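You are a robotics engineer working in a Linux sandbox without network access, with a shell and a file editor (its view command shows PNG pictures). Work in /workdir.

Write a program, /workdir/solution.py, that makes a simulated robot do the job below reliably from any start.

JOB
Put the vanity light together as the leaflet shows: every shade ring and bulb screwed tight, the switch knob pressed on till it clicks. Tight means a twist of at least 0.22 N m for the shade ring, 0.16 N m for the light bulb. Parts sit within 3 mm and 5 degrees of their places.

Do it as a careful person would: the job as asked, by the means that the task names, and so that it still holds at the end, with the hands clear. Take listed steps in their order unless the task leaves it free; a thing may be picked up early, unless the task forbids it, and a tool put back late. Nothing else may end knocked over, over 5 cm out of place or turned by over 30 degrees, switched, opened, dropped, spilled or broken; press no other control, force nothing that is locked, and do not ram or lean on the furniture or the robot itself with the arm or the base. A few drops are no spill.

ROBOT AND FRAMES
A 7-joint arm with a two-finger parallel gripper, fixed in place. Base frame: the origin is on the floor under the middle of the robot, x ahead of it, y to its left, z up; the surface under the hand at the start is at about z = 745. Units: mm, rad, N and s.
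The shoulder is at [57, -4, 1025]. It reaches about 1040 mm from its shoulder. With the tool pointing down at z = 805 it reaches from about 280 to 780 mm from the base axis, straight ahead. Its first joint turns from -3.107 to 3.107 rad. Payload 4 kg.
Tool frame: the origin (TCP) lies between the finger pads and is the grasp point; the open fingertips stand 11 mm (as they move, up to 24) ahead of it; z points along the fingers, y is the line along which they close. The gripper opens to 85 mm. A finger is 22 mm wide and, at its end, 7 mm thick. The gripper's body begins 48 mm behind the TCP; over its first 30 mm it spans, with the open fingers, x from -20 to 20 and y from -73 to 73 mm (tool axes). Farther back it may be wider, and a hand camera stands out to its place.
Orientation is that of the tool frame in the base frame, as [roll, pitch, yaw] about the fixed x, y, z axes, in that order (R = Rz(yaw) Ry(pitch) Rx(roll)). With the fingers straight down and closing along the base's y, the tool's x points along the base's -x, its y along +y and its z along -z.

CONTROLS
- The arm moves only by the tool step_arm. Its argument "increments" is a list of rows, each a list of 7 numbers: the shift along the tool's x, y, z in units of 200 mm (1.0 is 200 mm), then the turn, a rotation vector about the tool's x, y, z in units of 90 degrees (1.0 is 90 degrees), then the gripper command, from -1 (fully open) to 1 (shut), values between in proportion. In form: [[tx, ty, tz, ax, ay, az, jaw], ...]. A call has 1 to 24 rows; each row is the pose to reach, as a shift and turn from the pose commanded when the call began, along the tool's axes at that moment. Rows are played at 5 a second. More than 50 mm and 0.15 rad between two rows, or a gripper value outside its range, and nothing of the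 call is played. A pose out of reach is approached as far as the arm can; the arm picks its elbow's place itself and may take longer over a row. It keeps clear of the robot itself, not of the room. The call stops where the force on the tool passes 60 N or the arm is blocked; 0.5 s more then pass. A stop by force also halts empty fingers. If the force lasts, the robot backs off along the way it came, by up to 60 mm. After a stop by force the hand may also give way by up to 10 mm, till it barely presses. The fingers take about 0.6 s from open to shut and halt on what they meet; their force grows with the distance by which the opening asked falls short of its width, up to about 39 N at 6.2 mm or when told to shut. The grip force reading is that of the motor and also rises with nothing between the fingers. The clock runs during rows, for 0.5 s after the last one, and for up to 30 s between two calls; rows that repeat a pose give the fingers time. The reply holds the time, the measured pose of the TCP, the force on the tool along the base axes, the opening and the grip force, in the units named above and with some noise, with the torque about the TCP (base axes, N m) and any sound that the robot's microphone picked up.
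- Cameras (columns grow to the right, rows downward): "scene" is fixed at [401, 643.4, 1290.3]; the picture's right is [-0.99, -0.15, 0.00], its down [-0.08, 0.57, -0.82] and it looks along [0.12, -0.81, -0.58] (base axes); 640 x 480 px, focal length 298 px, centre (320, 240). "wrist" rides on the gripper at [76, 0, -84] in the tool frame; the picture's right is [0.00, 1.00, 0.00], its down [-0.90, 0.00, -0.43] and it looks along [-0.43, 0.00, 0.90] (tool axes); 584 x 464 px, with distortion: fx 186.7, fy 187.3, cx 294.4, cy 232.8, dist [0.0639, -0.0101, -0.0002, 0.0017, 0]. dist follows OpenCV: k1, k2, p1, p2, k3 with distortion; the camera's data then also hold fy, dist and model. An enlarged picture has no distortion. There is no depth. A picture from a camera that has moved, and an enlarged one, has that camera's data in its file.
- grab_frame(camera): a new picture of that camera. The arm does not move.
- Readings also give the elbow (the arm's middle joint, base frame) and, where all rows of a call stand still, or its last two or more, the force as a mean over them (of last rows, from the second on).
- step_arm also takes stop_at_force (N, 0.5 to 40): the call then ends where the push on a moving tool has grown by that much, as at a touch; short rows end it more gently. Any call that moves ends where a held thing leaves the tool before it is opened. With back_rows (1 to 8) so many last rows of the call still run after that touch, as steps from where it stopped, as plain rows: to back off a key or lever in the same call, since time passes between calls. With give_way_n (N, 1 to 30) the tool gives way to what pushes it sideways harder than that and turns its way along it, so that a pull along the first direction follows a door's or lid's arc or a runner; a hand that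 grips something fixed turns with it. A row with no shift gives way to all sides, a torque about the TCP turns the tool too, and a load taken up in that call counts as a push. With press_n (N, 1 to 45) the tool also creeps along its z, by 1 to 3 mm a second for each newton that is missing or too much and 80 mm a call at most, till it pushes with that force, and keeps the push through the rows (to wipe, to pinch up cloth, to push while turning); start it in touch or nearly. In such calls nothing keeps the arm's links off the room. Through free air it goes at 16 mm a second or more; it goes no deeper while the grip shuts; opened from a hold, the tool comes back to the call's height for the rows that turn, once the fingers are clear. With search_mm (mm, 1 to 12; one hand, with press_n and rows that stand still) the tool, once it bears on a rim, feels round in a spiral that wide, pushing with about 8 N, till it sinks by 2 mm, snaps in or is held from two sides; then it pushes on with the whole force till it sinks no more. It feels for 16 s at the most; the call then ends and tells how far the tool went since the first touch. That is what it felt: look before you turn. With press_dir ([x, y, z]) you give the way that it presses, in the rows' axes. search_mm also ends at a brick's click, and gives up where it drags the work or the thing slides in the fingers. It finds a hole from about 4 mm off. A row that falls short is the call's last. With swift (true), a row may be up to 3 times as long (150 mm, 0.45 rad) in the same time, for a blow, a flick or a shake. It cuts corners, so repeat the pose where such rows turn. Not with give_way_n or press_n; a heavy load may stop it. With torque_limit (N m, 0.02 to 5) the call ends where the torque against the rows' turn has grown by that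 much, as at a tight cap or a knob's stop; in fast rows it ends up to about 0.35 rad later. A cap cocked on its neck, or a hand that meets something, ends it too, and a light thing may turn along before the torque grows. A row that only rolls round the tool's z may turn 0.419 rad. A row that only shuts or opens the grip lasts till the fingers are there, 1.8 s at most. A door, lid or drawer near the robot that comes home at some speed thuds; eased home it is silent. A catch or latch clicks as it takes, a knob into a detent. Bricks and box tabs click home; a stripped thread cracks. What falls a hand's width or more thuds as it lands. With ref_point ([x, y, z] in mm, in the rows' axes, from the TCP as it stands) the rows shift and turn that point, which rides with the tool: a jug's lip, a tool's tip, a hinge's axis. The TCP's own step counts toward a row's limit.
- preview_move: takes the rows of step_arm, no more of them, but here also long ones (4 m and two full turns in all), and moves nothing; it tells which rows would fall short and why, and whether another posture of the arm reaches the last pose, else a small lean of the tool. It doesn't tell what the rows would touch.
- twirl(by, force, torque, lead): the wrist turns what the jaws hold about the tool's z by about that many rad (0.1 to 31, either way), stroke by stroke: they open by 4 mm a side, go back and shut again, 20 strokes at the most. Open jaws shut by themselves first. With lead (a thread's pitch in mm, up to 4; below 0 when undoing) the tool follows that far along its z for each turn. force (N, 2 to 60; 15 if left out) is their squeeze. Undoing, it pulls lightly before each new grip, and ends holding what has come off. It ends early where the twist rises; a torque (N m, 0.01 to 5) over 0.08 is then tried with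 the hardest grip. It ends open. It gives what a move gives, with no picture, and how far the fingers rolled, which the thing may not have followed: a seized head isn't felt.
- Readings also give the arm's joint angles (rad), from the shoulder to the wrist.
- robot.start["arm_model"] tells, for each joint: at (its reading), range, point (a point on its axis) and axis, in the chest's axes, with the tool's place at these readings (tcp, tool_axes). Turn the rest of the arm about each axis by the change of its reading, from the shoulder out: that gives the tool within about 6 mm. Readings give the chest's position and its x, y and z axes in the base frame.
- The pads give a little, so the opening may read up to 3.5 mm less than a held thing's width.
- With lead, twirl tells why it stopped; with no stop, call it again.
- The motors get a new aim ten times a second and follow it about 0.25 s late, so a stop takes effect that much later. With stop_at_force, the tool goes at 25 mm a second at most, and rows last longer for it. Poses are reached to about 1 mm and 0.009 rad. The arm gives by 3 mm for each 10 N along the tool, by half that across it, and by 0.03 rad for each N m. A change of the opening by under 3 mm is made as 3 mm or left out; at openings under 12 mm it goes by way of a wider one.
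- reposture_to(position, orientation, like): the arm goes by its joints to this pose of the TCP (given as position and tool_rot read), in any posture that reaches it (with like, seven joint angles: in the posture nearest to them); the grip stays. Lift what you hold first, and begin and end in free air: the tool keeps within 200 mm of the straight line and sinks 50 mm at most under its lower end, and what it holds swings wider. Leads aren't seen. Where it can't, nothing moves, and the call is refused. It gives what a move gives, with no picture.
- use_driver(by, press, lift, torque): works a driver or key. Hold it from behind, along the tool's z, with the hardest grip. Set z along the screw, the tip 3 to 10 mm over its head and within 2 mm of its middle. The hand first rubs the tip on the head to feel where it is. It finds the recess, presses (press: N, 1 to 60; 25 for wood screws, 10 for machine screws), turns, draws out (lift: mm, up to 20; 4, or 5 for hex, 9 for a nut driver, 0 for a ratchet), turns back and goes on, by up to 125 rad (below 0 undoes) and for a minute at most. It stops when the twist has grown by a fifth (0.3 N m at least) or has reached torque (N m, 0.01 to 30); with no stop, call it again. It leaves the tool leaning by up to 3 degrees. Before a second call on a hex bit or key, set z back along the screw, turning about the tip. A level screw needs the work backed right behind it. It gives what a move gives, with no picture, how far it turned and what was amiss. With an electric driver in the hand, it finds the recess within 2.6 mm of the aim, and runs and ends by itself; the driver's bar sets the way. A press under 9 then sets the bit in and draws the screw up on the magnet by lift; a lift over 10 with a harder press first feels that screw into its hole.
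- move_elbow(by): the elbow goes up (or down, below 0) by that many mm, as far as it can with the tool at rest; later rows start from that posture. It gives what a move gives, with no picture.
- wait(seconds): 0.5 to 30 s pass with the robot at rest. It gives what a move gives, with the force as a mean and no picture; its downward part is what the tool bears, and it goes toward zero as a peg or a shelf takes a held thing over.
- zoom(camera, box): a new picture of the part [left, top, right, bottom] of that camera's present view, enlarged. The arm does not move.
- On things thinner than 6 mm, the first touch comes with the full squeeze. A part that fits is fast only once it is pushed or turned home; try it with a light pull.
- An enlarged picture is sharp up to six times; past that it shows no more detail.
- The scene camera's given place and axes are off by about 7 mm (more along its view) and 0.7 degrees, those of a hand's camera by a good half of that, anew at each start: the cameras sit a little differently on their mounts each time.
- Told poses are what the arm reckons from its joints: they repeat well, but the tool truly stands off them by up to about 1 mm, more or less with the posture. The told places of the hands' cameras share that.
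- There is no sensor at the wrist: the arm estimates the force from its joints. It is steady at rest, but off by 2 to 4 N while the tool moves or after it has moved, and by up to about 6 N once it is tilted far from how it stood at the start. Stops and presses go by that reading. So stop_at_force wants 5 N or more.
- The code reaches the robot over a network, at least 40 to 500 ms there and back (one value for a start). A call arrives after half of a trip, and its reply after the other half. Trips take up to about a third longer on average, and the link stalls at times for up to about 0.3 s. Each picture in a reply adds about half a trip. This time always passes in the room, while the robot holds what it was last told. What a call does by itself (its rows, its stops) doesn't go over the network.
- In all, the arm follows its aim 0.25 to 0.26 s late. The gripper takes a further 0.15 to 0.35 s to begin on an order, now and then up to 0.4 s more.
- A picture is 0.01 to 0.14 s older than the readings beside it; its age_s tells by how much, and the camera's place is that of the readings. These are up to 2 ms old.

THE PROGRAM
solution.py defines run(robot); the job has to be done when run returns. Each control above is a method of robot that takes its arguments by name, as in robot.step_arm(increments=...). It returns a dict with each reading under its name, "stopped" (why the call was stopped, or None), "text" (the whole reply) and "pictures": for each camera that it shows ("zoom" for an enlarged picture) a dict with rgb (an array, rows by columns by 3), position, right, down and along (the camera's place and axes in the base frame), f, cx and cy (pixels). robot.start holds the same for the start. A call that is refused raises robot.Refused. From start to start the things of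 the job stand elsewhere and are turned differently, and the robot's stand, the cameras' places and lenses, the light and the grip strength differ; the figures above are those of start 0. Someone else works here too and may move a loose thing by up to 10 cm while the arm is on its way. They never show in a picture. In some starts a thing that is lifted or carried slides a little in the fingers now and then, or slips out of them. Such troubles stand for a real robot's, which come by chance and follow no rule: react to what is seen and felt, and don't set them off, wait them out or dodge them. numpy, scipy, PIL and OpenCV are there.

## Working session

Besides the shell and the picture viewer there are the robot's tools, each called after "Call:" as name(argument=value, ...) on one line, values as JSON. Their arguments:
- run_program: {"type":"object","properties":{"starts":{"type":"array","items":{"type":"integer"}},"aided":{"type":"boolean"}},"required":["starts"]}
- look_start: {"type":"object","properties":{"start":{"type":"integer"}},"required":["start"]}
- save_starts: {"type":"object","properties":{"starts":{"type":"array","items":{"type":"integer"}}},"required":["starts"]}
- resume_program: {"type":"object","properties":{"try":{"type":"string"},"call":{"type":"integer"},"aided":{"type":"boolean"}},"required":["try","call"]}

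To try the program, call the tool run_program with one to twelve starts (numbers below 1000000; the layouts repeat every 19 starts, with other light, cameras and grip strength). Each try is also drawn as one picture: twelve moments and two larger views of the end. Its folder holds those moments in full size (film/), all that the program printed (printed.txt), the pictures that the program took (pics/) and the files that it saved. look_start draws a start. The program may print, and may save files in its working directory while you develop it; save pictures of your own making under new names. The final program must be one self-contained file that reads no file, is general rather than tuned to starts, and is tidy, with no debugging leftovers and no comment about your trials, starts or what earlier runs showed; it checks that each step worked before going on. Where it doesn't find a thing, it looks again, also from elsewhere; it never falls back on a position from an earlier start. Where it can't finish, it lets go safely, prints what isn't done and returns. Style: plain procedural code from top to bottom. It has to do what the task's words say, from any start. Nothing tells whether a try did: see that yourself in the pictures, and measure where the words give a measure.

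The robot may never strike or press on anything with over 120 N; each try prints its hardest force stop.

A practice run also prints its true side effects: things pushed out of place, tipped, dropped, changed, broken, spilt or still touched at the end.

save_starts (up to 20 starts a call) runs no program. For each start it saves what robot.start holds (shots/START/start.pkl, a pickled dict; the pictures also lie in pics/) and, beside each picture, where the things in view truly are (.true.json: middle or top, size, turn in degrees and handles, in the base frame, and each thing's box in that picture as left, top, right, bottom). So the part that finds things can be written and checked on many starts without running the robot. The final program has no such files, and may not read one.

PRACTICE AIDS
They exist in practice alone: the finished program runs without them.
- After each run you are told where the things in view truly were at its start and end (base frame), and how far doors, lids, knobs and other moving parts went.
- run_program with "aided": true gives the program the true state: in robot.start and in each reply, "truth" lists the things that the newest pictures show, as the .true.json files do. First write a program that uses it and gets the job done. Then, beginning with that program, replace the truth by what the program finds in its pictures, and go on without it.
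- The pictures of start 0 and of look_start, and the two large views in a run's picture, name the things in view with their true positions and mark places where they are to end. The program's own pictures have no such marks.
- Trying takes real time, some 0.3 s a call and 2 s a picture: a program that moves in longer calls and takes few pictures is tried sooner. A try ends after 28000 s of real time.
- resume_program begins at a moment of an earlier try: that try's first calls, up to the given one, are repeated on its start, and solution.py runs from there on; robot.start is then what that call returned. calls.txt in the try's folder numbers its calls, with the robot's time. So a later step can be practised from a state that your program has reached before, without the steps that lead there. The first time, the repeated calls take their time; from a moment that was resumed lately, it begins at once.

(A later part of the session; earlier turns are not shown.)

```bash
cd /workdir && cat dev/p0.py dev/p1.py
```

```text
"""Put the vanity light together: knob, three shades, three shade rings, three bulbs.

Poses are 4 x 4 matrices in the base frame; lengths are in mm and angles in rad. A part's own z is
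its axis, upward as it sits on the lamp. The bar's x runs along its sockets toward the switch stem.
"""
from functools import lru_cache
from itertools import combinations, product
from types import SimpleNamespace

import cv2
import numpy as np
from numpy import pi, radians
from numpy.linalg import inv, norm
from scipy.optimize import least_squares
from scipy.spatial import ConvexHull, KDTree
from scipy.spatial.transform import Rotation

# The robot.
TABLE_GUESS = 745.0
UPPER_ARM, FOREARM, HAND_LENGTH = 420.8, 314.4, 309.6
CAMERA_PLACE = (76.9, 0.0, -84.5)
CAMERA_AXES = np.array([[0, -0.9028, -0.4301], [1, 0, 0], [0, -0.4301, 0.9028]])
OPEN = 85.0
DOWN = np.diag([1.0, -1.0, -1.0, 1.0])

# The lamp. Heights are over the table.
SOCKET_SPACING, SOCKET_TOP, FLANGE_TOP, PLATE_TOP = 160.0, 72.0, 34.0, 22.0
STEM_ALONG, STEM_TOP = 252.1, 40.0
GLOBE, HOLDER_TOP, HOLDER_DEPTH = 23.5, 22.0, 18.0

# Half sections (radius, height) of the round things, from the top over the outside to the bottom.
PROFILES = {
    'socket': [(15.17, 0), (19, 0), (19, -30)],
    'mouth': [(15.17, 0), (19, 0), (19, -3)],
    'stem': [(2, 0), (3, -1), (3, -13), (8.85, -13), (8.85, -17)],
    'knob': [(0, 11), (5, 10.8), (9.7, 9.8), (11.9, 7.8), (11.65, -11), (3, -11)],
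    'ring': [(19.85, 15), (23.2, 15), (23.2, -15), (19.85, -15)],
    'globe': [(GLOBE * np.sin(a), GLOBE * np.cos(a)) for a in np.linspace(0, 2.0, 13)],
}
PROFILES['bulb'] = PROFILES['globe'] + [(15, -25.5), (13.35, -34.8), (12.7, -37), (12.7, -53.3), (11.2, -56),
                                        (4.7, -59.4), (0, -59.4)]
PROFILES['mounted ring'] = PROFILES['ring']
KNURL = {'knob': 4.5, 'ring': 4.0, 'mounted ring': 4.0}

# The parts, in the leaflet's order.
#   width, opening: the fingers' gap on the part, and round it
#   set_at, home: the height of its origin where it is set on the lamp, and where it is fast
#   rise, leeway: how far over set_at it is held before it goes on, and may stop yet count as on
#   push: the force that it may meet on its way on
#   pitch, turn_at: its thread, and the height over its origin to turn it at
PARTS = {
    'knob': SimpleNamespace(count=1, width=23.6, opening=36, set_at=39.4, home=38, rise=20, leeway=10, push=6),
    'shade': SimpleNamespace(count=3, width=2.9, opening=30, set_at=34, home=34, rise=48, leeway=15, push=8),
    'ring': SimpleNamespace(count=3, width=47.0, opening=58, set_at=61, home=52, rise=35, leeway=9, push=8,
                            pitch=3.0, turn_at=22),
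    'bulb': SimpleNamespace(count=3, width=46.4, opening=56, set_at=119, home=108, rise=21, leeway=3.5, push=8,
                            pitch=3.63, turn_at=2),
}
THREAD_TURNS = 3
# N m: the twist aimed at, and the least that counts. Both leave a margin for the noise of the reading.
TIGHT, TIGHT_ENOUGH = 0.38, 0.30

job = SimpleNamespace()


# ---------------------------------------------------------------- poses

def frame(position=(0, 0, 0), axes=np.eye(3)):
    pose = np.eye(4)
    pose[:3, :3], pose[:3, 3] = axes, position
    return pose


def shift(x=0.0, y=0.0, z=0.0):
    return frame((x, y, z))


def turn(x=0.0, y=0.0, z=0.0):
    return frame(axes=cv2.Rodrigues(np.array([x, y, z], float))[0])


def placed(pose, points):
    return np.asarray(points, float) @ pose[:3, :3].T + pose[:3, 3]


def turned_about(pose, rotation):
    """The pose turned about its own origin, by a rotation given in base axes."""
    return frame(pose[:3, 3], rotation[:3, :3] @ pose[:3, :3])


def rotation_vector(pose):
    return Rotation.from_matrix(pose[:3, :3]).as_rotvec()


def heading(pose):
    return np.arctan2(pose[1, 0], pose[0, 0])


def tilt(pose):
    """Angle between the pose's z axis and the vertical, whichever way it points."""
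    return np.arccos(min(1.0, abs(pose[2, 2])))


def angle_between(a, b):
    return np.arccos(np.clip((np.sum(a[:3, :3] * b[:3, :3]) - 1) / 2, -1, 1))


def distance(a, b):
    return norm(a[:3, 3] - b[:3, 3])


def apart(a, b):
    """Level distance between two poses."""
    return norm(a[:2, 3] - b[:2, 3])


def wrapped(angle):
    return (angle + pi) % (2 * pi) - pi


def unit(vectors):
    return vectors / np.maximum(norm(vectors, axis=-1, keepdims=True), 1e-9)


def grid(reach_x, reach_y, step):
    """Level offsets that fill a rectangle."""
    xs, ys = (np.arange(-(reach // step), reach // step + 1) * step for reach in (reach_x, reach_y))
    return np.array([(x, y, 0.0) for x in xs for y in ys])


# ---------------------------------------------------------------- shapes

def circle(radius, height, spacing):
    """Points of a circle round the z axis, each with its direction (six columns)."""
    angles = np.linspace(0, 2 * pi, max(8, int(2 * pi * radius / spacing)), endpoint=False)
    c, s, zero = np.cos(angles), np.sin(angles), 0 * angles
    return np.column_stack([radius * c, radius * s, zero + height, -s, c, zero])


def line(start, end, spacing):
    start, end = np.array(start, float), np.array(end, float)
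    count = max(1, round(norm(end - start) / spacing))
    points = start + np.outer((np.arange(count) + 0.5) / count, end - start)
    return np.column_stack([points, np.tile(unit(end - start), (count, 1))])


def polygon(vertices, spacing):
    return np.vstack([line(a, b, spacing) for a, b in zip(vertices, np.roll(vertices, -1, axis=0))])


def hexagon(apothem, height):
    """Corners of a hexagon, two of them on the x axis."""
    angles, radius = np.arange(6) * pi / 3, apothem / np.cos(pi / 6)
    return np.column_stack([radius * np.cos(angles), radius * np.sin(angles), np.full(6, height)])


def rectangle(half_x, half_y, height):
    return np.array([(-half_x, -half_y, height), (half_x, -half_y, height),
                     (half_x, half_y, height), (-half_x, half_y, height)], float)


LEAFLET_FACE = np.array([(0, -210, 0), (0, 210, 0), (135, 210, 265), (135, -210, 265)], float)


def seen_through(radius, height, other_height, eye, spacing):
    """The part of a bore's rim that shows from eye within its other rim."""
    rim = circle(radius, height, spacing)
    crossing = rim[:, :2] + (eye[:2] - rim[:, :2]) * (other_height - height) / (eye[2] - height)
    return rim[norm(crossing, axis=1) < radius]


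def shade_edges(eye, spacing):
    """Both sides of the rods round a shade's rim, and its floor with the hole."""
    rods = polygon(hexagon(65.4, 59.3), 3 * spacing)
    beside = np.column_stack([1.9 * unit(np.cross(rods[:, 3:], eye - rods[:, :3])), 0 * rods[:, 3:]])
    return np.vstack([rods + beside, rods - beside, polygon(hexagon(44, 2.4), 5 * spacing),
                      seen_through(20, 0, 2.4, eye, spacing), seen_through(20, 2.4, 0, eye, spacing)])


def round_edges(profile, eye, spacing):
    """Rims and silhouette of a round thing as seen from eye, given in the thing's own frame."""
    profile = np.array(profile, float)
    steps = unit(np.diff(profile, axis=0))
    normals = np.column_stack([-steps[:, 1], steps[:, 0]])
    off_axis, bearing = max(np.hypot(eye[0], eye[1]), 1e-6), np.arctan2(eye[1], eye[0])
    edges = []
    for index, (radius, height) in enumerate(profile):
        if radius == 0:
            continue
        rim = circle(radius, height, spacing)
        outward = rim[:, :2] @ eye[:2] / radius - radius
        beside = normals[max(0, index - 1):index + 1]
        facing = np.outer(outward, beside[:, 0]) + (eye[2] - height) * beside[:, 1] > 0
        if len(beside) == 1:
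            edges.append(rim[facing[:, 0] & (abs(beside[0, 1]) > 0.5)])
        else:
            sharp = beside[0] @ beside[1] < 0.6
            edges.append(rim[facing.any(axis=1) if sharp else facing[:, 0] != facing[:, 1]])
    for top, bottom, normal in zip(profile, profile[1:], normals):
        cosine = (top[0] + normal[1] * (top[1] - eye[2]) / max(normal[0], 1e-6)) / off_axis
        if abs(cosine) < 1:
            for angle in (bearing - np.arccos(cosine), bearing + np.arccos(cosine)):
                ends = [(r * np.cos(angle), r * np.sin(angle), z) for r, z in (top, bottom)]
                edges.append(line(*ends, spacing))
    return np.vstack(edges)


def thinned(edges, eye, spacing):
    """Of the edge points that eye sees in one spot, as on a rim seen edge on, only one."""
    across = unit(np.cross(eye, [0.6, 0.8, 0.0]))
    sights = unit(edges[:, :3] - eye) * norm(eye) / spacing
    cells = np.round(sights @ across) * 10000 + np.round(sights @ np.cross(unit(eye), across))
    return edges[np.unique(cells, return_index=True)[1]]


def outline(kind, pose, eye, spacing):
    """The edges of a thing that show from eye: points and directions in the thing's own frame."""
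    eye = placed(inv(pose), eye)
    if kind == 'leaflet':
        return polygon(LEAFLET_FACE, 3 * spacing)
    if kind == 'holder':
        holes = [circle(14.2, HOLDER_TOP, 2 * spacing) + [x, 0, 0, 0, 0, 0] for x in (-75, 0, 75)]
        return np.vstack(holes + [polygon(rectangle(105, 30, HOLDER_TOP), 2 * spacing)])
    if kind == 'shade':
        return shade_edges(eye, spacing)
    edges = round_edges(PROFILES[kind], eye, spacing)
    if kind == 'ring' and abs(eye[2]) > 16:
        near_end = np.copysign(15, eye[2])
        edges = np.vstack([edges, seen_through(19.85, -near_end, near_end, eye, spacing)])
    if kind == 'mouth':
        edges = np.vstack([edges, seen_through(13.6, -1.35, 0, eye, spacing)])
    if kind == 'bulb':
        collar = circle(13.35, -34.8, spacing)
        edges = np.vstack([edges, collar[collar[:, :2] @ eye[:2] > 13.35 ** 2]])
        sight = unit(eye - edges[:, :3])
        ahead = -(edges[:, :3] * sight).sum(axis=1)
        passing = norm(edges[:, :3] + sight * ahead[:, None], axis=1)
        edges = edges[(ahead < 0) | (passing > GLOBE - 0.5)]
    return thinned(edges, eye, 0.75 * spacing)


def off_plate(points):
    """How far points, given in the bar's frame, lie outside the edge of its plate."""
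    return np.hypot(np.maximum(np.abs(points[..., 0]) - 222.5, 0), points[..., 1]) - 62


@lru_cache(maxsize=None)
def surface(kind):
    """Points all over a thing, in its own frame."""
    if kind == 'shade':
        loops = [polygon(hexagon(45 + z * 0.36, z), 6) for z in np.linspace(0, 60, 9)]
        loops += [polygon(hexagon(apothem, z), 4) for apothem, z in ((67.5, 60), (64, 60), (36, 2), (27, 2))]
        return np.vstack(loops)[:, :3]
    if kind == 'holder':
        return np.vstack([grid(105, 30, 5) + [0, 0, HOLDER_TOP], polygon(rectangle(105, 30, 10), 7)[:, :3]])
    if kind == 'leaflet':
        rows = [line((x - 6, -215, z), (x - 6, 215, z), 11) for x, z in np.linspace((0, 0), (135, 270), 28)]
        return np.vstack(rows + [polygon(rectangle(97, 210, 2) + [97, 0, 0], 11)])[:, :3]
    if kind == 'bar':
        plate = grid(285, 62, 7.75)
        plate = plate[off_plate(plate) < 1] + [0, 0, PLATE_TOP]
        socket = np.vstack([surface('socket') + [0, 0, SOCKET_TOP], circle(35, FLANGE_TOP, 6)[:, :3]])
        return np.vstack([plate, surface('stem') + [STEM_ALONG, 0, STEM_TOP]]
                         + [socket + [k * SOCKET_SPACING, 0, 0] for k in (-1, 0, 1)])
    profile = np.array(PROFILES[kind], float)
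    section = np.vstack([np.linspace(a, b, int(norm(b - a) // 6) + 1, endpoint=False)
                         for a, b in zip(profile, profile[1:])] + [profile[-1]])
    return np.vstack([circle(radius, height, 5) for radius, height in section])[:, :3]


@lru_cache(maxsize=None)
def part_boxes(kind):
    """A part as a stack of three boxes, in its own frame."""
    points = surface(kind)
    levels = np.linspace(points[:, 2].min(), points[:, 2].max(), 4)
    slabs = [points[(points[:, 2] > low - 4) & (points[:, 2] < high + 4)] for low, high in zip(levels, levels[1:])]
    return np.array([(slab.min(axis=0), slab.max(axis=0)) for slab in slabs])


@lru_cache(maxsize=None)
def hand_boxes(gap):
    """The hand as boxes in the tool frame: an array of (lowest corner, highest corner)."""
    half = gap / 2
    tip = fingertip(gap)
    finger = [((-11, half, tip - 7), (11, half + 7, tip)),
              ((-11, half, tip - 40), (11, half + 13, tip - 7)),
              ((-19.5, half * 0.5, tip - 54), (19.5, half + 31, tip - 40)),
              ((-19.5, 0, -84), (19.5, 62 + gap * 0.135, tip - 54))]
    other = [((low[0], -high[1], low[2]), (high[0], -low[1], high[2])) for low, high in finger]
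    body = [((-38, -40, -190), (38, 40, -82)), ((-54, -17, -120), (-30, 17, -83)),
            ((30, -20, -135), (96, 20, -82)), ((35, -45, -165), (80, 45, -135)),
            ((-47, -47, -360), (47, 47, -190)), ((-20, -45, -84), (20, 45, -47))]
    return np.array(finger + other + body, float)


def fingertip(gap):
    return np.sqrt(57 ** 2 - (gap / 2 - 6) ** 2) - 32.8


def corners(boxes):
    return boxes[:, np.array(list(product((0, 1), repeat=3))), [0, 1, 2]]


# ---------------------------------------------------------------- moving the arm

def note(reply):
    """Keep the readings of a reply."""
    job.tool = frame(reply['position'], Rotation.from_euler('xyz', reply['tool_rot']).as_matrix())
    job.gap, job.joints = reply['finger_gap'], reply['joint angles']
    job.clicked = job.clicked or 'snap' in str(reply.get('heard'))
    return reply


def rows_to(poses):
    steps = [inv(job.tool) @ pose for pose in poses]
    return [[*map(float, step[:3, 3] / 200), *map(float, rotation_vector(step) / (pi / 2)), 1 - 2 * job.opening / OPEN]
            for step in steps]


def in_steps(poses, stride, swing=0.12):
    """The poses on straight lines through these, after the first, at most a stride apart."""
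    steps = []
    for start, end in zip(poses, poses[1:]):
        way, rotation = end[:3, 3] - start[:3, 3], rotation_vector(inv(start) @ end)
        count = int(max(norm(way) / stride, norm(rotation) / swing)) + 1
        steps += [shift(*way * k / count) @ start @ turn(*rotation * k / count) for k in range(1, count + 1)]
    return steps


def play(poses, **options):
    """Go through these poses in one call, and see that what is held is still there."""
    reply = note(job.robot.step_arm(increments=rows_to(poses), **options))
    part = job.held
    if part is not None and 'left the tool' in str(reply['stopped']):
        note(job.robot.wait(seconds=1.5))
    if part is not None and job.gap < PARTS[part.kind].width / 2:
        job.held, part.pose, part.lost, part.fell = None, job.tool @ job.hold, True, True
        raise RuntimeError(f'the {part.kind} slipped out of the fingers')
    return reply


def follow(poses, stride=35.0):
    """Move through free air along these poses, and come to rest."""
    steps = in_steps([job.tool] + poses, stride) + poses[-1:] * 2
    for first in range(0, len(steps), 22):
        rows = steps[first:first + 22]
        stopped = play(rows)['stopped']
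        if not stopped and (4 < distance(job.tool, rows[-1]) < 30 or 0.02 < angle_between(job.tool, rows[-1]) < 0.1):
            stopped = play(in_steps([job.tool, rows[-1]], stride) + rows[-1:])['stopped']
        if stopped or distance(job.tool, rows[-1]) > 8 or angle_between(job.tool, rows[-1]) > 0.03:
            raise RuntimeError(f'the arm did not get where it should ({stopped})')


def feel_way(pose, force=8.0):
    """Move straight to the pose, but stop at a touch. Tells how far short the tool ended."""
    play(in_steps([job.tool, pose], max(2.0, distance(job.tool, pose) / 22)), stop_at_force=force)
    return distance(job.tool, pose)


def set_fingers(opening):
    job.opening = opening
    play([job.tool] * 4)


def can_follow(poses):
    try:
        return 'would fall short' not in job.robot.preview_move(increments=rows_to(poses))
    except job.robot.Refused:
        return False


def polar(pose):
    """A tool pose as azimuth and radius from the shoulder, height, lean (two values) and twist."""
    x, y = pose[:2, 3] - job.shoulder[:2]
    azimuth = np.arctan2(y, x)
    local = turn(z=-azimuth) @ pose @ DOWN
    lean = unit(np.array([-local[1, 2], local[0, 2]])) * np.arccos(np.clip(local[2, 2], -1, 1))
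    return np.array([azimuth, np.hypot(x, y), pose[2, 3], *lean, heading(turn(*-lean) @ local)])


def from_polar(azimuth, radius, height, lean_x=0.0, lean_y=0.0, twist=0.0):
    return (shift(*job.shoulder[:2]) @ turn(z=azimuth) @ shift(radius, 0, height)
            @ turn(lean_x, lean_y) @ turn(z=twist) @ DOWN)


def wrist(pose):
    """The wrist's place as seen from the shoulder."""
    return pose[:3, 3] - HAND_LENGTH * pose[:3, 2] - job.shoulder


def joint_angles(pose):
    """The seven joint angles for a pose within reach, with the elbow up and the wrist not flipped."""
    x, y, z = wrist(pose)
    span = min(norm((x, y, z)), UPPER_ARM + FOREARM - 0.1)
    base = np.arctan2(y, x)
    lift = np.arctan2(np.hypot(x, y), z)
    lift -= np.arccos((UPPER_ARM ** 2 + span ** 2 - FOREARM ** 2) / (2 * UPPER_ARM * span))
    bend = np.arccos((span ** 2 - UPPER_ARM ** 2 - FOREARM ** 2) / (2 * UPPER_ARM * FOREARM))
    hand = turn(y=-lift - bend) @ turn(z=-base) @ pose
    swivel, flex = np.arctan2(hand[1, 2], hand[0, 2]), np.arccos(np.clip(hand[2, 2], -1, 1))
    roll = np.arctan2(hand[2, 1], hand[2, 0])
    if abs(swivel) > 2.2:
        swivel, flex, roll = wrapped(swivel + pi), -flex, wrapped(roll + pi)
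    return np.array([base, lift, 0.0, bend, -swivel, flex, roll])


def within_reach(pose):
    """The pose, moved toward or away from the robot as far as the arm needs."""
    x, y, z = wrist(pose)
    level = np.hypot(x, y)
    allowed = np.clip(level, np.sqrt(max(275 ** 2 - z ** 2, 150 ** 2)), np.sqrt(max(726 ** 2 - z ** 2, 150 ** 2)))
    return shift(*np.array([x, y]) * (allowed / level - 1)) @ pose


def pointing_down(point, twist=0.0):
    """The tool at the point, as nearly upright as the arm's reach allows."""
    azimuth, radius, height = polar(frame(point, DOWN[:3, :3]))[:3]
    poses = (from_polar(azimuth, radius, height, 0, -lean, twist) for lean in radians(np.arange(0, 60, 0.25)))
    return next(pose for pose in poses if norm(wrist(pose)) < 731)


def reposture(pose, halvings=2):
    """Go by the joints to a pose high in free air, and end with the elbow up. A way that is refused is split in two."""
    try:
        note(job.robot.reposture_to(position=pose[:3, 3].tolist(), like=joint_angles(pose).tolist(),
                                    orientation=Rotation.from_matrix(pose[:3, :3]).as_euler('xyz').tolist()))
    except job.robot.Refused:
        if halvings == 0:
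            raise
        reposture(within_reach(from_polar(*(polar(job.tool) + polar(pose)) / 2)), halvings - 1)
        reposture(pose, halvings - 1)
    follow([pose])
```

```bash
cd /workdir && cat dev/p2.py dev/p3.py
```

```text
# ---------------------------------------------------------------- seeing

def as_picture(shot, tool_position, gap, load=None):
    axes = np.column_stack([shot['right'], shot['down'], shot['along']])
    smooth = cv2.GaussianBlur(np.sqrt(shot['rgb'].astype(np.float32) / 255), (0, 0), 0.9)
    picture = SimpleNamespace(smooth=smooth, f=shot['f'], centre=np.array([shot['cx'], shot['cy']]), maps={},
                              tool=frame(tool_position, Rotation.from_matrix(axes @ CAMERA_AXES.T).as_matrix()),
                              clear=np.zeros(smooth.shape[:2], np.uint8))
    picture.clear[3:-3, 3:-3] = 1
    hide_hand(picture, gap, load)
    return picture


def take_picture(box, load=None):
    reply = job.robot.zoom(camera='wrist', box=box)
    return as_picture(reply['pictures']['zoom'], job.tool[:3, 3], job.gap, load)


def picture_of(points, margin, load=None):
    """A picture from the hand's camera, enlarged to show these points and a margin round them."""
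    lens = job.robot.start['pictures']['wrist']
    size = np.array(lens['rgb'].shape[1::-1])
    seen = placed(inv(job.tool @ job.mount), points)
    rays = seen[:, :2] / np.maximum(seen[:, 2:], 20)
    pixels = rays * (1 + lens['dist'][0] * np.minimum((rays ** 2).sum(axis=1, keepdims=True), 2)) * lens['f']
    low, high = pixels.min(axis=0), pixels.max(axis=0)
    span = size * np.clip(((high - low + 2 * margin * lens['f'] / max(seen[:, 2].mean(), 20)) / size).max(), 1 / 6, 1)
    corner = np.clip((low + high - span) / 2 + [lens['cx'], lens['cy']], 0, size - span)
    return take_picture([int(round(v)) for v in (*corner, *(corner + span))], load)


def camera(picture):
    return picture.tool @ job.mount


def project(picture, points):
    seen = placed(inv(camera(picture)), points)
    return picture.centre + picture.f * seen[..., :2] / np.maximum(seen[..., 2:], 1.0)


def hide(picture, points):
    """Leave the part of the picture that these points span out of all matching."""
    hull = cv2.convexHull(np.clip(project(picture, points), -9000, 9000).astype(np.int32))
    cv2.fillConvexPoly(picture.clear, hull, 0)
    cv2.polylines(picture.clear, [hull], True, 0, 7)


def hide_hand(picture, gap, load):
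    for box in corners(hand_boxes(round(gap))[[0, 1, 2, 4, 5, 6, 13]]):
        hide(picture, placed(picture.tool, box))
    if load is not None:
        hide(picture, placed(picture.tool @ load[1], hiding_points(load[0])))


def pixel_size(picture, pose):
    return norm(pose[:3, 3] - camera(picture)[:3, 3]) / picture.f


def in_view(picture, pixels):
    height, width = picture.clear.shape
    columns, rows = np.clip(pixels[..., 0], 0, width - 1), np.clip(pixels[..., 1], 0, height - 1)
    return picture.clear[rows.astype(int), columns.astype(int)] > 0


def sample(picture, pixels):
    pixels = pixels.astype(np.float32)
    return cv2.remap(picture.smooth, pixels[..., 0], pixels[..., 1], cv2.INTER_LINEAR,
                     borderMode=cv2.BORDER_REPLICATE)


def edge_pixels(picture, pose, edges):
    """Where the edges fall in the picture, and their normals there."""
    pixels = project(picture, placed(pose, edges[:, :3]))
    along = unit(project(picture, placed(pose, edges[:, :3] + 0.1 * edges[:, 3:])) - pixels)
    return pixels, np.column_stack([-along[:, 1], along[:, 0]])


def edge_maps(picture, shrink, slack):
    """For each of eight directions, how clearly (0 to 255) an edge runs so within slack pixels."""
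    if (shrink, slack) not in picture.maps:
        image = cv2.resize(picture.smooth, None, fx=1 / shrink, fy=1 / shrink, interpolation=cv2.INTER_AREA)
        dx, dy = cv2.Sobel(image, -1, 1, 0) / 8, cv2.Sobel(image, -1, 0, 1) / 8
        across = [norm(dx * np.cos(a) + dy * np.sin(a), axis=2) for a in np.arange(8) * pi / 8]
        near = cv2.getStructuringElement(cv2.MORPH_ELLIPSE, (2 * slack + 1,) * 2)
        maps = []
        for index in range(8):
            strength = np.maximum(across[index] - 1.5 * across[(index + 4) % 8] - 0.003, 0)
            maps.append(cv2.GaussianBlur(cv2.dilate(strength / (strength + 0.012), near), (3, 3), 0.7))
        picture.maps[shrink, slack] = (255 * np.array(maps)).astype(np.uint8)
    return picture.maps[shrink, slack]


def match(kind, pose, offsets, pictures, step):
    """How well (0 to 1) the thing's outline lies on edges, for the pose moved by each offset."""
    total, count = np.zeros(len(offsets)), np.zeros(len(offsets))
    middle = shift(*offsets.mean(axis=0)) @ pose
    for picture in pictures:
        view = camera(picture)
        spread = placed(inv(view), pose[:3, 3] + offsets)
        if kind != 'leaflet' and not in_view(picture, project(picture, pose[:3, 3] + offsets[::7])).any():
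            continue
        edges = outline(kind, middle, view[:3, 3], max(3.5, 1.2 * step))
        normals = edge_pixels(picture, middle, edges)[1]
        directions = np.round(np.arctan2(normals[:, 1], normals[:, 0]) * 8 / pi).astype(int) % 8
        size = pixel_size(picture, middle)
        shrink = max(1, int(0.5 * step / size))
        maps = edge_maps(picture, shrink, round(0.4 * step / size / shrink))
        seen = (spread[:, None] + edges[:, :3] @ pose[:3, :3].T @ view[:3, :3]).astype(np.float32)
        pixels = seen[..., :2] * (picture.f / np.maximum(seen[..., 2:], 1)) + (picture.centre + 0.5).astype(np.float32)
        visible = in_view(picture, pixels)
        cells = np.where(visible[..., None], pixels / shrink, 0).astype(np.int32)
        rows, columns = np.minimum(cells[..., 1], maps.shape[1] - 1), np.minimum(cells[..., 0], maps.shape[2] - 1)
        total += (maps[directions, rows, columns] * visible).mean(axis=1) / 255
        count += visible.mean(axis=1)
    return total / np.maximum(count + 0.05, 0.4)


def scan(kind, poses, offsets, pictures, step, keep=1, spread=20.0):
    """The best matching poses, out of the given ones moved by the offsets, lying spread apart."""
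    if len(offsets) == 0:
        return []
    tiles = np.unique((offsets - offsets.min(axis=0)) // 130, axis=0, return_inverse=True)[1].ravel()
    scores = np.zeros((len(poses), len(offsets)))
    for tile, (index, pose) in product(range(tiles.max() + 1), enumerate(poses)):
        scores[index, tiles == tile] = match(kind, pose, offsets[tiles == tile], pictures, step)
    which, best, found = scores.argmax(axis=0), scores.max(axis=0), []
    while len(found) < keep and best.max() > 0.15:
        top = best.argmax()
        found.append(shift(*offsets[top]) @ poses[which[top]])
        best[norm(offsets - offsets[top], axis=1) < spread] = 0
    return found


def nearest_edges(picture, kind, pose, reach):
    """Pair the outline's points with the edges that the picture shows within reach of them."""
    size = pixel_size(picture, pose)
    edges = outline(kind, pose, camera(picture)[:3, 3], max(1.5, 2 * size))
    pixels, normals = edge_pixels(picture, pose, edges)
    shown = in_view(picture, pixels)
    span = max(1.5, reach / size)
    steps = np.arange(-np.ceil(span) - 1.5, np.ceil(span) + 2, 0.5)
    rays = np.clip(pixels[:, None] + normals[:, None] * steps[None, :, None], -99, 9999)
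    stride = max(1.0, KNURL.get(kind, 0) / 3 / size)
    sideways = normals[:, None, ::-1] * [-stride, stride]
    left, middle, right = (sample(picture, rays + k * sideways) for k in (-1, 0, 1))
    colours = (left + middle + right) / 3
    across = norm(colours[:, 4:] - colours[:, :-4], axis=2) / 2
    lengthwise = norm(right - left, axis=2)[:, 3:-3] / (2 * stride)
    before, peak, after = across[:, :-2], across[:, 1:-1], across[:, 2:]
    good = (peak >= before) & (peak > after) & (peak > 0.005) & (peak > 1.7 * lengthwise)
    merit = good * peak / (peak + 0.02) * np.exp(-(steps[3:-3] / span) ** 2)
    pick = np.arange(len(edges)), merit.argmax(axis=1)
    fine = 0.25 * (before[pick] - after[pick]) / np.minimum(before[pick] - 2 * peak[pick] + after[pick], -1e-9)
    found = pixels + normals * (steps[3:-3][pick[1]] + np.clip(fine, -0.5, 0.5))[:, None]
    real = good[pick] & shown
    return SimpleNamespace(picture=picture, points=edges[real, :3], found=found[real], normals=normals[real],
                           grain=max(1.0, (0.4 if kind in KNURL else 0.25) / size), shown=shown.sum(), whole=len(edges))


def fit(kind, pose, pictures, slack, axes=np.eye(3), reaches=(3.0, 1.5, 0.8)):
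    """Pull the outline onto the edges. slack: how far it may shift along and turn about the axes.

    Gives the pose and the share of its outline that then lies on edges.
    """
    slack, change = np.array(slack, float), np.zeros(6)

    def moved(change):
        step = change * slack
        return shift(*axes @ step[:3]) @ turned_about(pose, turn(*axes @ step[3:]))

    def misses(change):
        now = moved(change)
        return np.concatenate([((project(p.picture, placed(now, p.points)) - p.found) * p.normals).sum(axis=1) / p.grain
                               for p in pairs])

    for reach in reaches:
        pairs = [nearest_edges(picture, kind, moved(change), reach) for picture in pictures]
        pairs = [p for p in pairs if p.shown > 0.2 * p.whole]
        if sum(len(p.points) for p in pairs) < 10:
            return pose, 0.0
        pictures = [p.picture for p in pairs]
        width = max(0.6, reach / 3 / max(0.25, min(pixel_size(picture, pose) for picture in pictures)))
        for _ in range(3):
            miss = misses(change)
            slopes = np.column_stack([misses(change + nudge) - miss for nudge in np.eye(6) * 0.01]) / 0.01
            weighted = slopes.T / (width ** 2 + miss ** 2) / 4
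            change -= np.linalg.solve(weighted @ slopes + np.eye(6), weighted @ miss + change)
    expected = max(sum(p.shown for p in pairs), 0.6 * pairs[0].whole)
    return moved(change), np.sum(np.abs(misses(change)) < 1.0) / expected


def tone(pictures, points, mix, percentile=50):
    """The level of a mix of the colours at these points of the room, for each picture (nan where few are in view)."""
    levels = []
    for picture in pictures:
        pixels = project(picture, points)
        pixels = pixels[in_view(picture, pixels)]
        enough = len(pixels) > len(points) / 2
        levels.append(np.percentile(sample(picture, pixels[None]) @ mix, percentile) if enough else np.nan)
    return np.array(levels)


# ---------------------------------------------------------------- finding the things

UPRIGHT, LYING, INVERTED = 0, 1, 2
FLAT = (5, 5, 0.01, 0.001, 0.001, 0.1)
LEVEL = (4, 4, 4, 0.001, 0.001, 0.001)
HOLD_SLACK = {'knob': (0.3, 0.4, 3, 0.005, 0.005, 0.005), 'shade': (3, 0.5, 3, 0.01, 0.06, 0.01),
              'ring': (3, 0.5, 3, 0.01, 0.06, 0.01), 'bulb': (3, 0.5, 3, 0.03, 0.06, 0.03)}
SCAN_STEP = {'knob': 3.0, 'ring': 3.0, 'bulb': 3.0, 'shade': 6.0, 'holder': 8.0}
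SURE = {'knob': 0.62, 'ring': 0.6, 'mounted ring': 0.62, 'bulb': 0.62, 'globe': 0.6, 'shade': 0.45, 'holder': 0.55}
FOOTPRINT = {'knob': 18, 'ring': 28, 'bulb': 28, 'shade': 55, 'holder': 60}


def socket_pose(index):
    return job.bar @ shift((index - 1) * SOCKET_SPACING, 0, SOCKET_TOP)


def stem_pose():
    return job.bar @ shift(STEM_ALONG, 0, STEM_TOP)


def place_pose(kind, index, height):
    """The pose of a part on its socket or stem, with its origin at this height over the table."""
    return job.bar @ shift(STEM_ALONG if kind == 'knob' else (index - 1) * SOCKET_SPACING, 0, height)


def on_lamp(kind):
    """The numbers of the places that hold a part of this kind."""
    return [part.socket for part in job.parts if part.kind == kind and part.socket is not None]


def vacant(kind):
    return [index for index in range(PARTS[kind].count) if index not in on_lamp(kind)]


def move_bar(pose):
    for part in job.parts:
        if part.socket is not None:
            part.pose = pose @ inv(job.bar) @ part.pose
    job.bar = pose


def sighting(index, picture, pose):
    """A socket's number, the tool's pose, and the socket's place in the camera's own frame."""
    return index, picture.tool, placed(inv(camera(picture)), pose[:3, 3])


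def find_bar(pictures):
    """Find three evenly spaced sockets, or the bulbs in them. Gives the bar's pose and the sightings."""
    marks = [('socket', SOCKET_TOP)] + ([('globe', PARTS['bulb'].home)] if on_lamp('bulb') else [])
    seen = []
    for picture, (kind, height) in product(pictures, marks):
        level, spots = shift(z=job.table + height), grid(650, 650, 3.0)
        spots = spots[norm(spots, axis=1) < 650] + camera(picture)[:3, 3] * [1, 1, 0]
        for margin in rectangle(22, 22, 0):
            spots = spots[in_view(picture, project(picture, placed(level, spots + margin)))]
        for pose in scan(kind, [level], spots, [picture], 3.0, keep=6, spread=35):
            pose, score = fit(kind, pose, [picture], FLAT)
            if score > 0.45:
                seen.append((picture, pose, score))
    best, bar, sightings = 0.0, None, []
    for (_, first, _), (_, last, _) in combinations(seen, 2):
        along = last[:3, 3] - first[:3, 3]
        if abs(norm(along) - 2 * SOCKET_SPACING) > 20:
            continue
        pose = shift(*first[:2, 3] + along[:2] / 2, job.table) @ turn(z=np.arctan2(along[1], along[0]))
        groups = [[s for s in seen if apart(s[1], pose @ shift(k * SOCKET_SPACING)) < 18] for k in (-1, 0, 1)]
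        merit = np.prod([sum(s[2] ** 2 for s in group) for group in groups])
        if merit > best:
            best, bar = merit, pose
            sightings = [sighting(index, *s[:2]) for index, group in enumerate(groups) for s in group]
    return bar, sightings


def track_bar(pictures):
    """Correct the bar's pose by its sockets, or the bulbs in them. Tells whether it is about where it was."""
    seen = {}
    for index in range(3):
        kind, expected = 'mouth', socket_pose(index)
        if index in on_lamp('bulb'):
            kind, expected = 'globe', place_pose('bulb', index, PARTS['bulb'].home)
        for pose in scan(kind, [expected], grid(20, 20, 2), pictures, 2.0):
            pose, score = fit(kind, pose, pictures, FLAT)
            if score > 0.5:
                seen[index] = pose[:2, 3]
    log('track', sorted(seen))
    if len(seen) < 2:
        return False
    along, middle = np.polyfit((np.array(list(seen)) - 1) * SOCKET_SPACING, list(seen.values()), 1)
    pose = shift(*middle, job.table) @ turn(z=np.arctan2(along[1], along[0]))
    log('   bar', pose[:2, 3] - job.bar[:2, 3], np.degrees(heading(inv(job.bar) @ pose)), norm(along) * 100)
    if abs(norm(along) - 1) > 0.025:
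        return False
    move_bar(pose)
    return True


def calibrate(sightings, slack):
    """Work out from sightings of the sockets where the camera sits (about slack from its told place), and the bar."""
    told, bar = frame(CAMERA_PLACE, CAMERA_AXES), shift(z=TABLE_GUESS - job.bar[2, 3]) @ job.bar

    def misses(change):
        job.mount = told @ shift(*change[:3]) @ turn(*change[3:6] / 500)
        job.bar = bar @ shift(*change[6:9]) @ turn(z=change[9] / 300)
        errors = []
        for index, tool, point in sightings:
            expected = placed(inv(tool @ job.mount), socket_pose(index)[:3, 3])
            errors.extend((expected * point[2] / expected[2] - point)[:2] / (0.15 + point[2] / 2000))
            errors.append((expected[2] - point[2]) * (point[2] < 280))
        return np.r_[change[:3] / slack, change[3:6] / 4, change[8] / 2, 2 * np.arcsinh(np.array(errors) / 2)]

    misses(least_squares(misses, np.zeros(10), loss='soft_l1', f_scale=2).x)
    job.table = job.bar[2, 3]


def support(points):
    """Height over the table of what lies under these points: the bar's plate, the holder or the table."""
    heights = PLATE_TOP * (off_plate(placed(inv(job.bar), points)) < 0)
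    if not job.holder.lost:
        on_holder = (np.abs(placed(inv(job.holder.pose), points)[..., :2]) < (105, 30)).all(axis=-1)
        heights = heights + HOLDER_TOP * on_holder
    return heights


def resting(kind, yaw, posture=UPRIGHT, lean=0.0):
    """A thing at rest on the table's origin, propped up by lean. An upright bulb is sunk as in the holder."""
    pose = turn(z=yaw) @ turn(y=posture * (radians(78) if kind == 'bulb' else pi / 2) + lean)
    lowest = placed(pose, surface(kind))[:, 2].min() if kind in PROFILES else 0
    return shift(z=job.table - lowest - HOLDER_DEPTH * (kind == 'bulb' and posture == UPRIGHT)) @ pose


def stance(pose):
    return UPRIGHT if pose[2, 2] > 0.7 else INVERTED if pose[2, 2] < -0.7 else LYING


def leaning(kind, pose):
    """The angle by which a thing is propped up from the way it would rest on flat ground."""
    angle = np.arccos(np.clip(pose[2, 2], -1, 1)) - np.arccos(resting(kind, 0, stance(pose))[2, 2])
    return angle if abs(angle) > 0.2 and kind in PROFILES else 0.0


def at_rest(kind, pose):
    """The resting pose that is nearest to this one."""
    lean = leaning(kind, pose)
    yaw = np.arctan2(pose[1, 2], pose[0, 2]) if stance(pose) == LYING or lean else heading(pose)
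    height = support(pose[:3, 3]) * (kind != 'holder' and not lean)
    return shift(*pose[:2, 3], height) @ resting(kind, yaw, stance(pose), lean)


def resting_poses(kind, posture=UPRIGHT):
    """The different ways in which a thing can rest on the table's origin."""
    yaws = {'shade': range(0, 60, 10), 'holder': range(0, 180, 9)}.get(kind, [0])
    if posture == LYING:
        yaws = {'bulb': range(0, 360, 10), 'ring': range(0, 180, 15), 'knob': range(0, 360, 15)}[kind]
    return [resting(kind, yaw, posture) for yaw in radians(yaws)]


def leaning_poses(kind):
    """The ways in which a thing can rest on the table's origin when it is propped up on an edge."""
    leans = (15, 27, 39) if kind == 'bulb' else (-70, -53, -36, -19)
    return [resting(kind, yaw, LYING, lean) for yaw in radians(range(0, 360, 15)) for lean in radians(leans)]


def right_colour(kind, pose, pictures):
    """The knob is darker than what lies round it, a globe is brighter, a toppled ring is yellower than the table."""
    grey, yellow = np.ones(3), np.array([1.0, 0.0, -1.0])
    if kind in ('knob', 'bulb'):
        radius = 12 if kind == 'knob' else GLOBE
        ratios = (tone(pictures, pose[:3, 3] + circle(radius * 0.4, radius * 0.4, 2)[:, :3], grey)
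                  / tone(pictures, pose[:3, 3] + circle(radius * 1.7, 0, 4)[:, :3], grey))
        margins = 0.86 - ratios if kind == 'knob' else ratios - 1.015
    elif kind == 'ring' and tilt(pose) > 0.2 and support(pose[:3, 3]) == 0:
        margins = (tone(pictures, placed(pose, surface(kind)), yellow, 70)
                   - np.maximum(tone(pictures, pose[:3, 3] + circle(42, 0, 4)[:, :3], yellow, 50), 0) - 0.04)
    else:
        return True
    return np.isfinite(margins).any() and np.nanmedian(margins) > 0


def settle(kind, pose, pictures):
    """Fit a thing that rests about here. Gives its pose and how sure that is (0 to 1)."""
    pose = at_rest(kind, pose)
    if kind == 'bulb' and stance(pose) == UPRIGHT:
        pose, score = fit('globe', pose, pictures, (4, 4, 1, 0.001, 0.001, 0.001))
    else:
        rise, pitch = (1.5, 0.1) if leaning(kind, pose) else (0.3, 0.03 if kind == 'bulb' else 0.001)
        axes = turn(z=heading(pose))[:3, :3]
        pose, score = fit(kind, pose, pictures, (5, 5, rise, 0.001, pitch, 0.1), axes, (5, 3, 1.5, 0.8))
    return pose, score * right_colour(kind, pose, pictures)


def open_spots(thing, middle, reach):
    """Places within reach (in the bar's axes) of middle where a thing may rest: flat ones, and ones by an edge."""
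    spots = placed(frame(middle[:3, 3] * [1, 1, 0], job.bar[:3, :3]), grid(*reach, SCAN_STEP[thing.kind]))
    if job.leaflet is not None:
        behind, across, _ = placed(inv(job.leaflet), spots).T
        spots = spots[(behind < 5) | (np.abs(across) > 210)]
    for other in job.parts:
        if other is not thing and not other.lost and thing.kind != 'holder':
            spots = spots[norm(spots[:, :2] - other.pose[:2, 3], axis=1) > FOOTPRINT[other.kind]]
    if thing.kind == 'holder':
        return spots, spots[:0]
    margin = 0.5 * FOOTPRINT[thing.kind]
    on_table = support(spots[:, None] + circle(margin, 0, margin)[:, :3]).max(axis=1) == 0
    on_plate = (off_plate(placed(inv(job.bar), spots)) < -margin) & thing.fell
    by_edge = (support(spots) == 0) & (support(spots[:, None] + circle(2.2 * margin, 0, margin)[:, :3]).max(axis=1) > 0)
    return np.vstack([spots[on_table], spots[on_plate] + [0, 0, PLATE_TOP]]), spots[by_edge]


def candidates(thing, pictures, middle, reach, count):
    """Rough poses at which the pictures show something like this thing."""
    kind, step = thing.kind, SCAN_STEP[thing.kind]
    spots, by_edge = open_spots(thing, middle, reach)
    if kind == 'bulb':
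        lying = resting_poses(kind, LYING) + leaning_poses(kind) * (thing.searches > 0)
        globes = scan('globe', lying[:1], spots, pictures, step, count + 6, 30)
        poses = [pose for globe in globes
                 for pose in scan(kind, lying, grid(2, 2, 2) + globe[:3, 3] - lying[0][:3, 3], pictures, 2.0)]
        holes = [] if job.holder.lost else [job.holder.pose @ shift(x) for x in (-75, 0, 75)]
        taken = [other.pose for other in job.parts if other is not thing and not other.lost]
        holes = [hole for hole in holes if apart(hole, middle) < max(reach) and all(apart(hole, t) > 20 for t in taken)]
        return poses + [pose for hole in holes
                        for pose in scan('globe', [at_rest(kind, hole)], grid(6, 6, 2), pictures, 2.0)]
    poses = scan(kind, resting_poses(kind), spots, pictures, step, count + 3, 30)
    if thing.fell and kind != 'shade':
        poses += scan(kind, resting_poses(kind, LYING), spots, pictures, step, count + 3, 30)
    if thing.fell and kind == 'ring':
        poses += scan(kind, leaning_poses(kind), by_edge, pictures, step, count + 3, 30)
    return poses


def search(thing, pictures, middle, reach, count=1):
    """Up to count poses, best first, of things like this one that are not yet accounted for."""
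    def doubt(pose):
        return 0.3 * sum(apart(pose, other) < 25 for other in job.doubted) + 0.05 * (leaning(kind, pose) != 0)

    kind, found = thing.kind, []
    fits = [settle(kind, pose, pictures) for pose in candidates(thing, pictures, middle, reach, count)]
    for pose, score in sorted(fits, key=lambda f: doubt(f[0]) - f[1]):
        log('   candidate', kind, round(score, 2), pose[:3, 3].round(), round(tilt(pose), 1)) if score > 0.35 and count == 1 else None
        if score > SURE[kind] and all(apart(pose, other) > 1.5 * FOOTPRINT[kind] for other in found):
            found.append(pose)
    return found[:count]


def confirm(thing, pictures):
    """Tell whether a loose thing is still where it was, and correct its pose if so."""
    pose, score = settle(thing.kind, thing.pose, pictures)
    log('confirm', thing.kind, round(score, 2), pose[:3, 3] - thing.pose[:3, 3], at=(thing.kind, pose))
    if score > SURE[thing.kind]:
        thing.pose = pose
    return score > SURE[thing.kind]


def relocate(thing, pictures, reach):
    """Find a loose thing within reach of where it was last. Tells whether it is there."""
    for pose in search(thing, pictures, thing.pose, (reach, reach)):
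        log('relocate', thing.kind, pose[:3, 3] - thing.pose[:3, 3], at=(thing.kind, pose))
        other_end = thing.kind == 'ring' and pose[:3, 2] @ thing.pose[:3, 2] < 0
        thing.pose, thing.lost = pose @ turn(x=pi * other_end), False
        return True
    return False


def find_leaflet(pictures):
    """The leaflet stands behind the bar. Its pose: the middle of its lower edge, x toward its back."""
    behind = job.bar @ turn(z=np.sign(placed(inv(job.bar), job.shoulder)[1]) * -pi / 2)
    poses = [frame((0, 0, job.table), (behind @ turn(z=yaw))[:3, :3]) for yaw in radians(np.arange(-24, 25, 2))]
    spots = placed(behind, grid(120, 240, 8.0) + [190, 0, 0]) * [1, 1, 0]
    fits = [fit('leaflet', pose, pictures, FLAT, reaches=(8, 5, 3))
            for pose in scan('leaflet', poses, spots, pictures, 8.0, 3, 15)]
    pose, score = max(fits, key=lambda f: f[1], default=(None, 0))
    return pose if score > 0.3 else None
```

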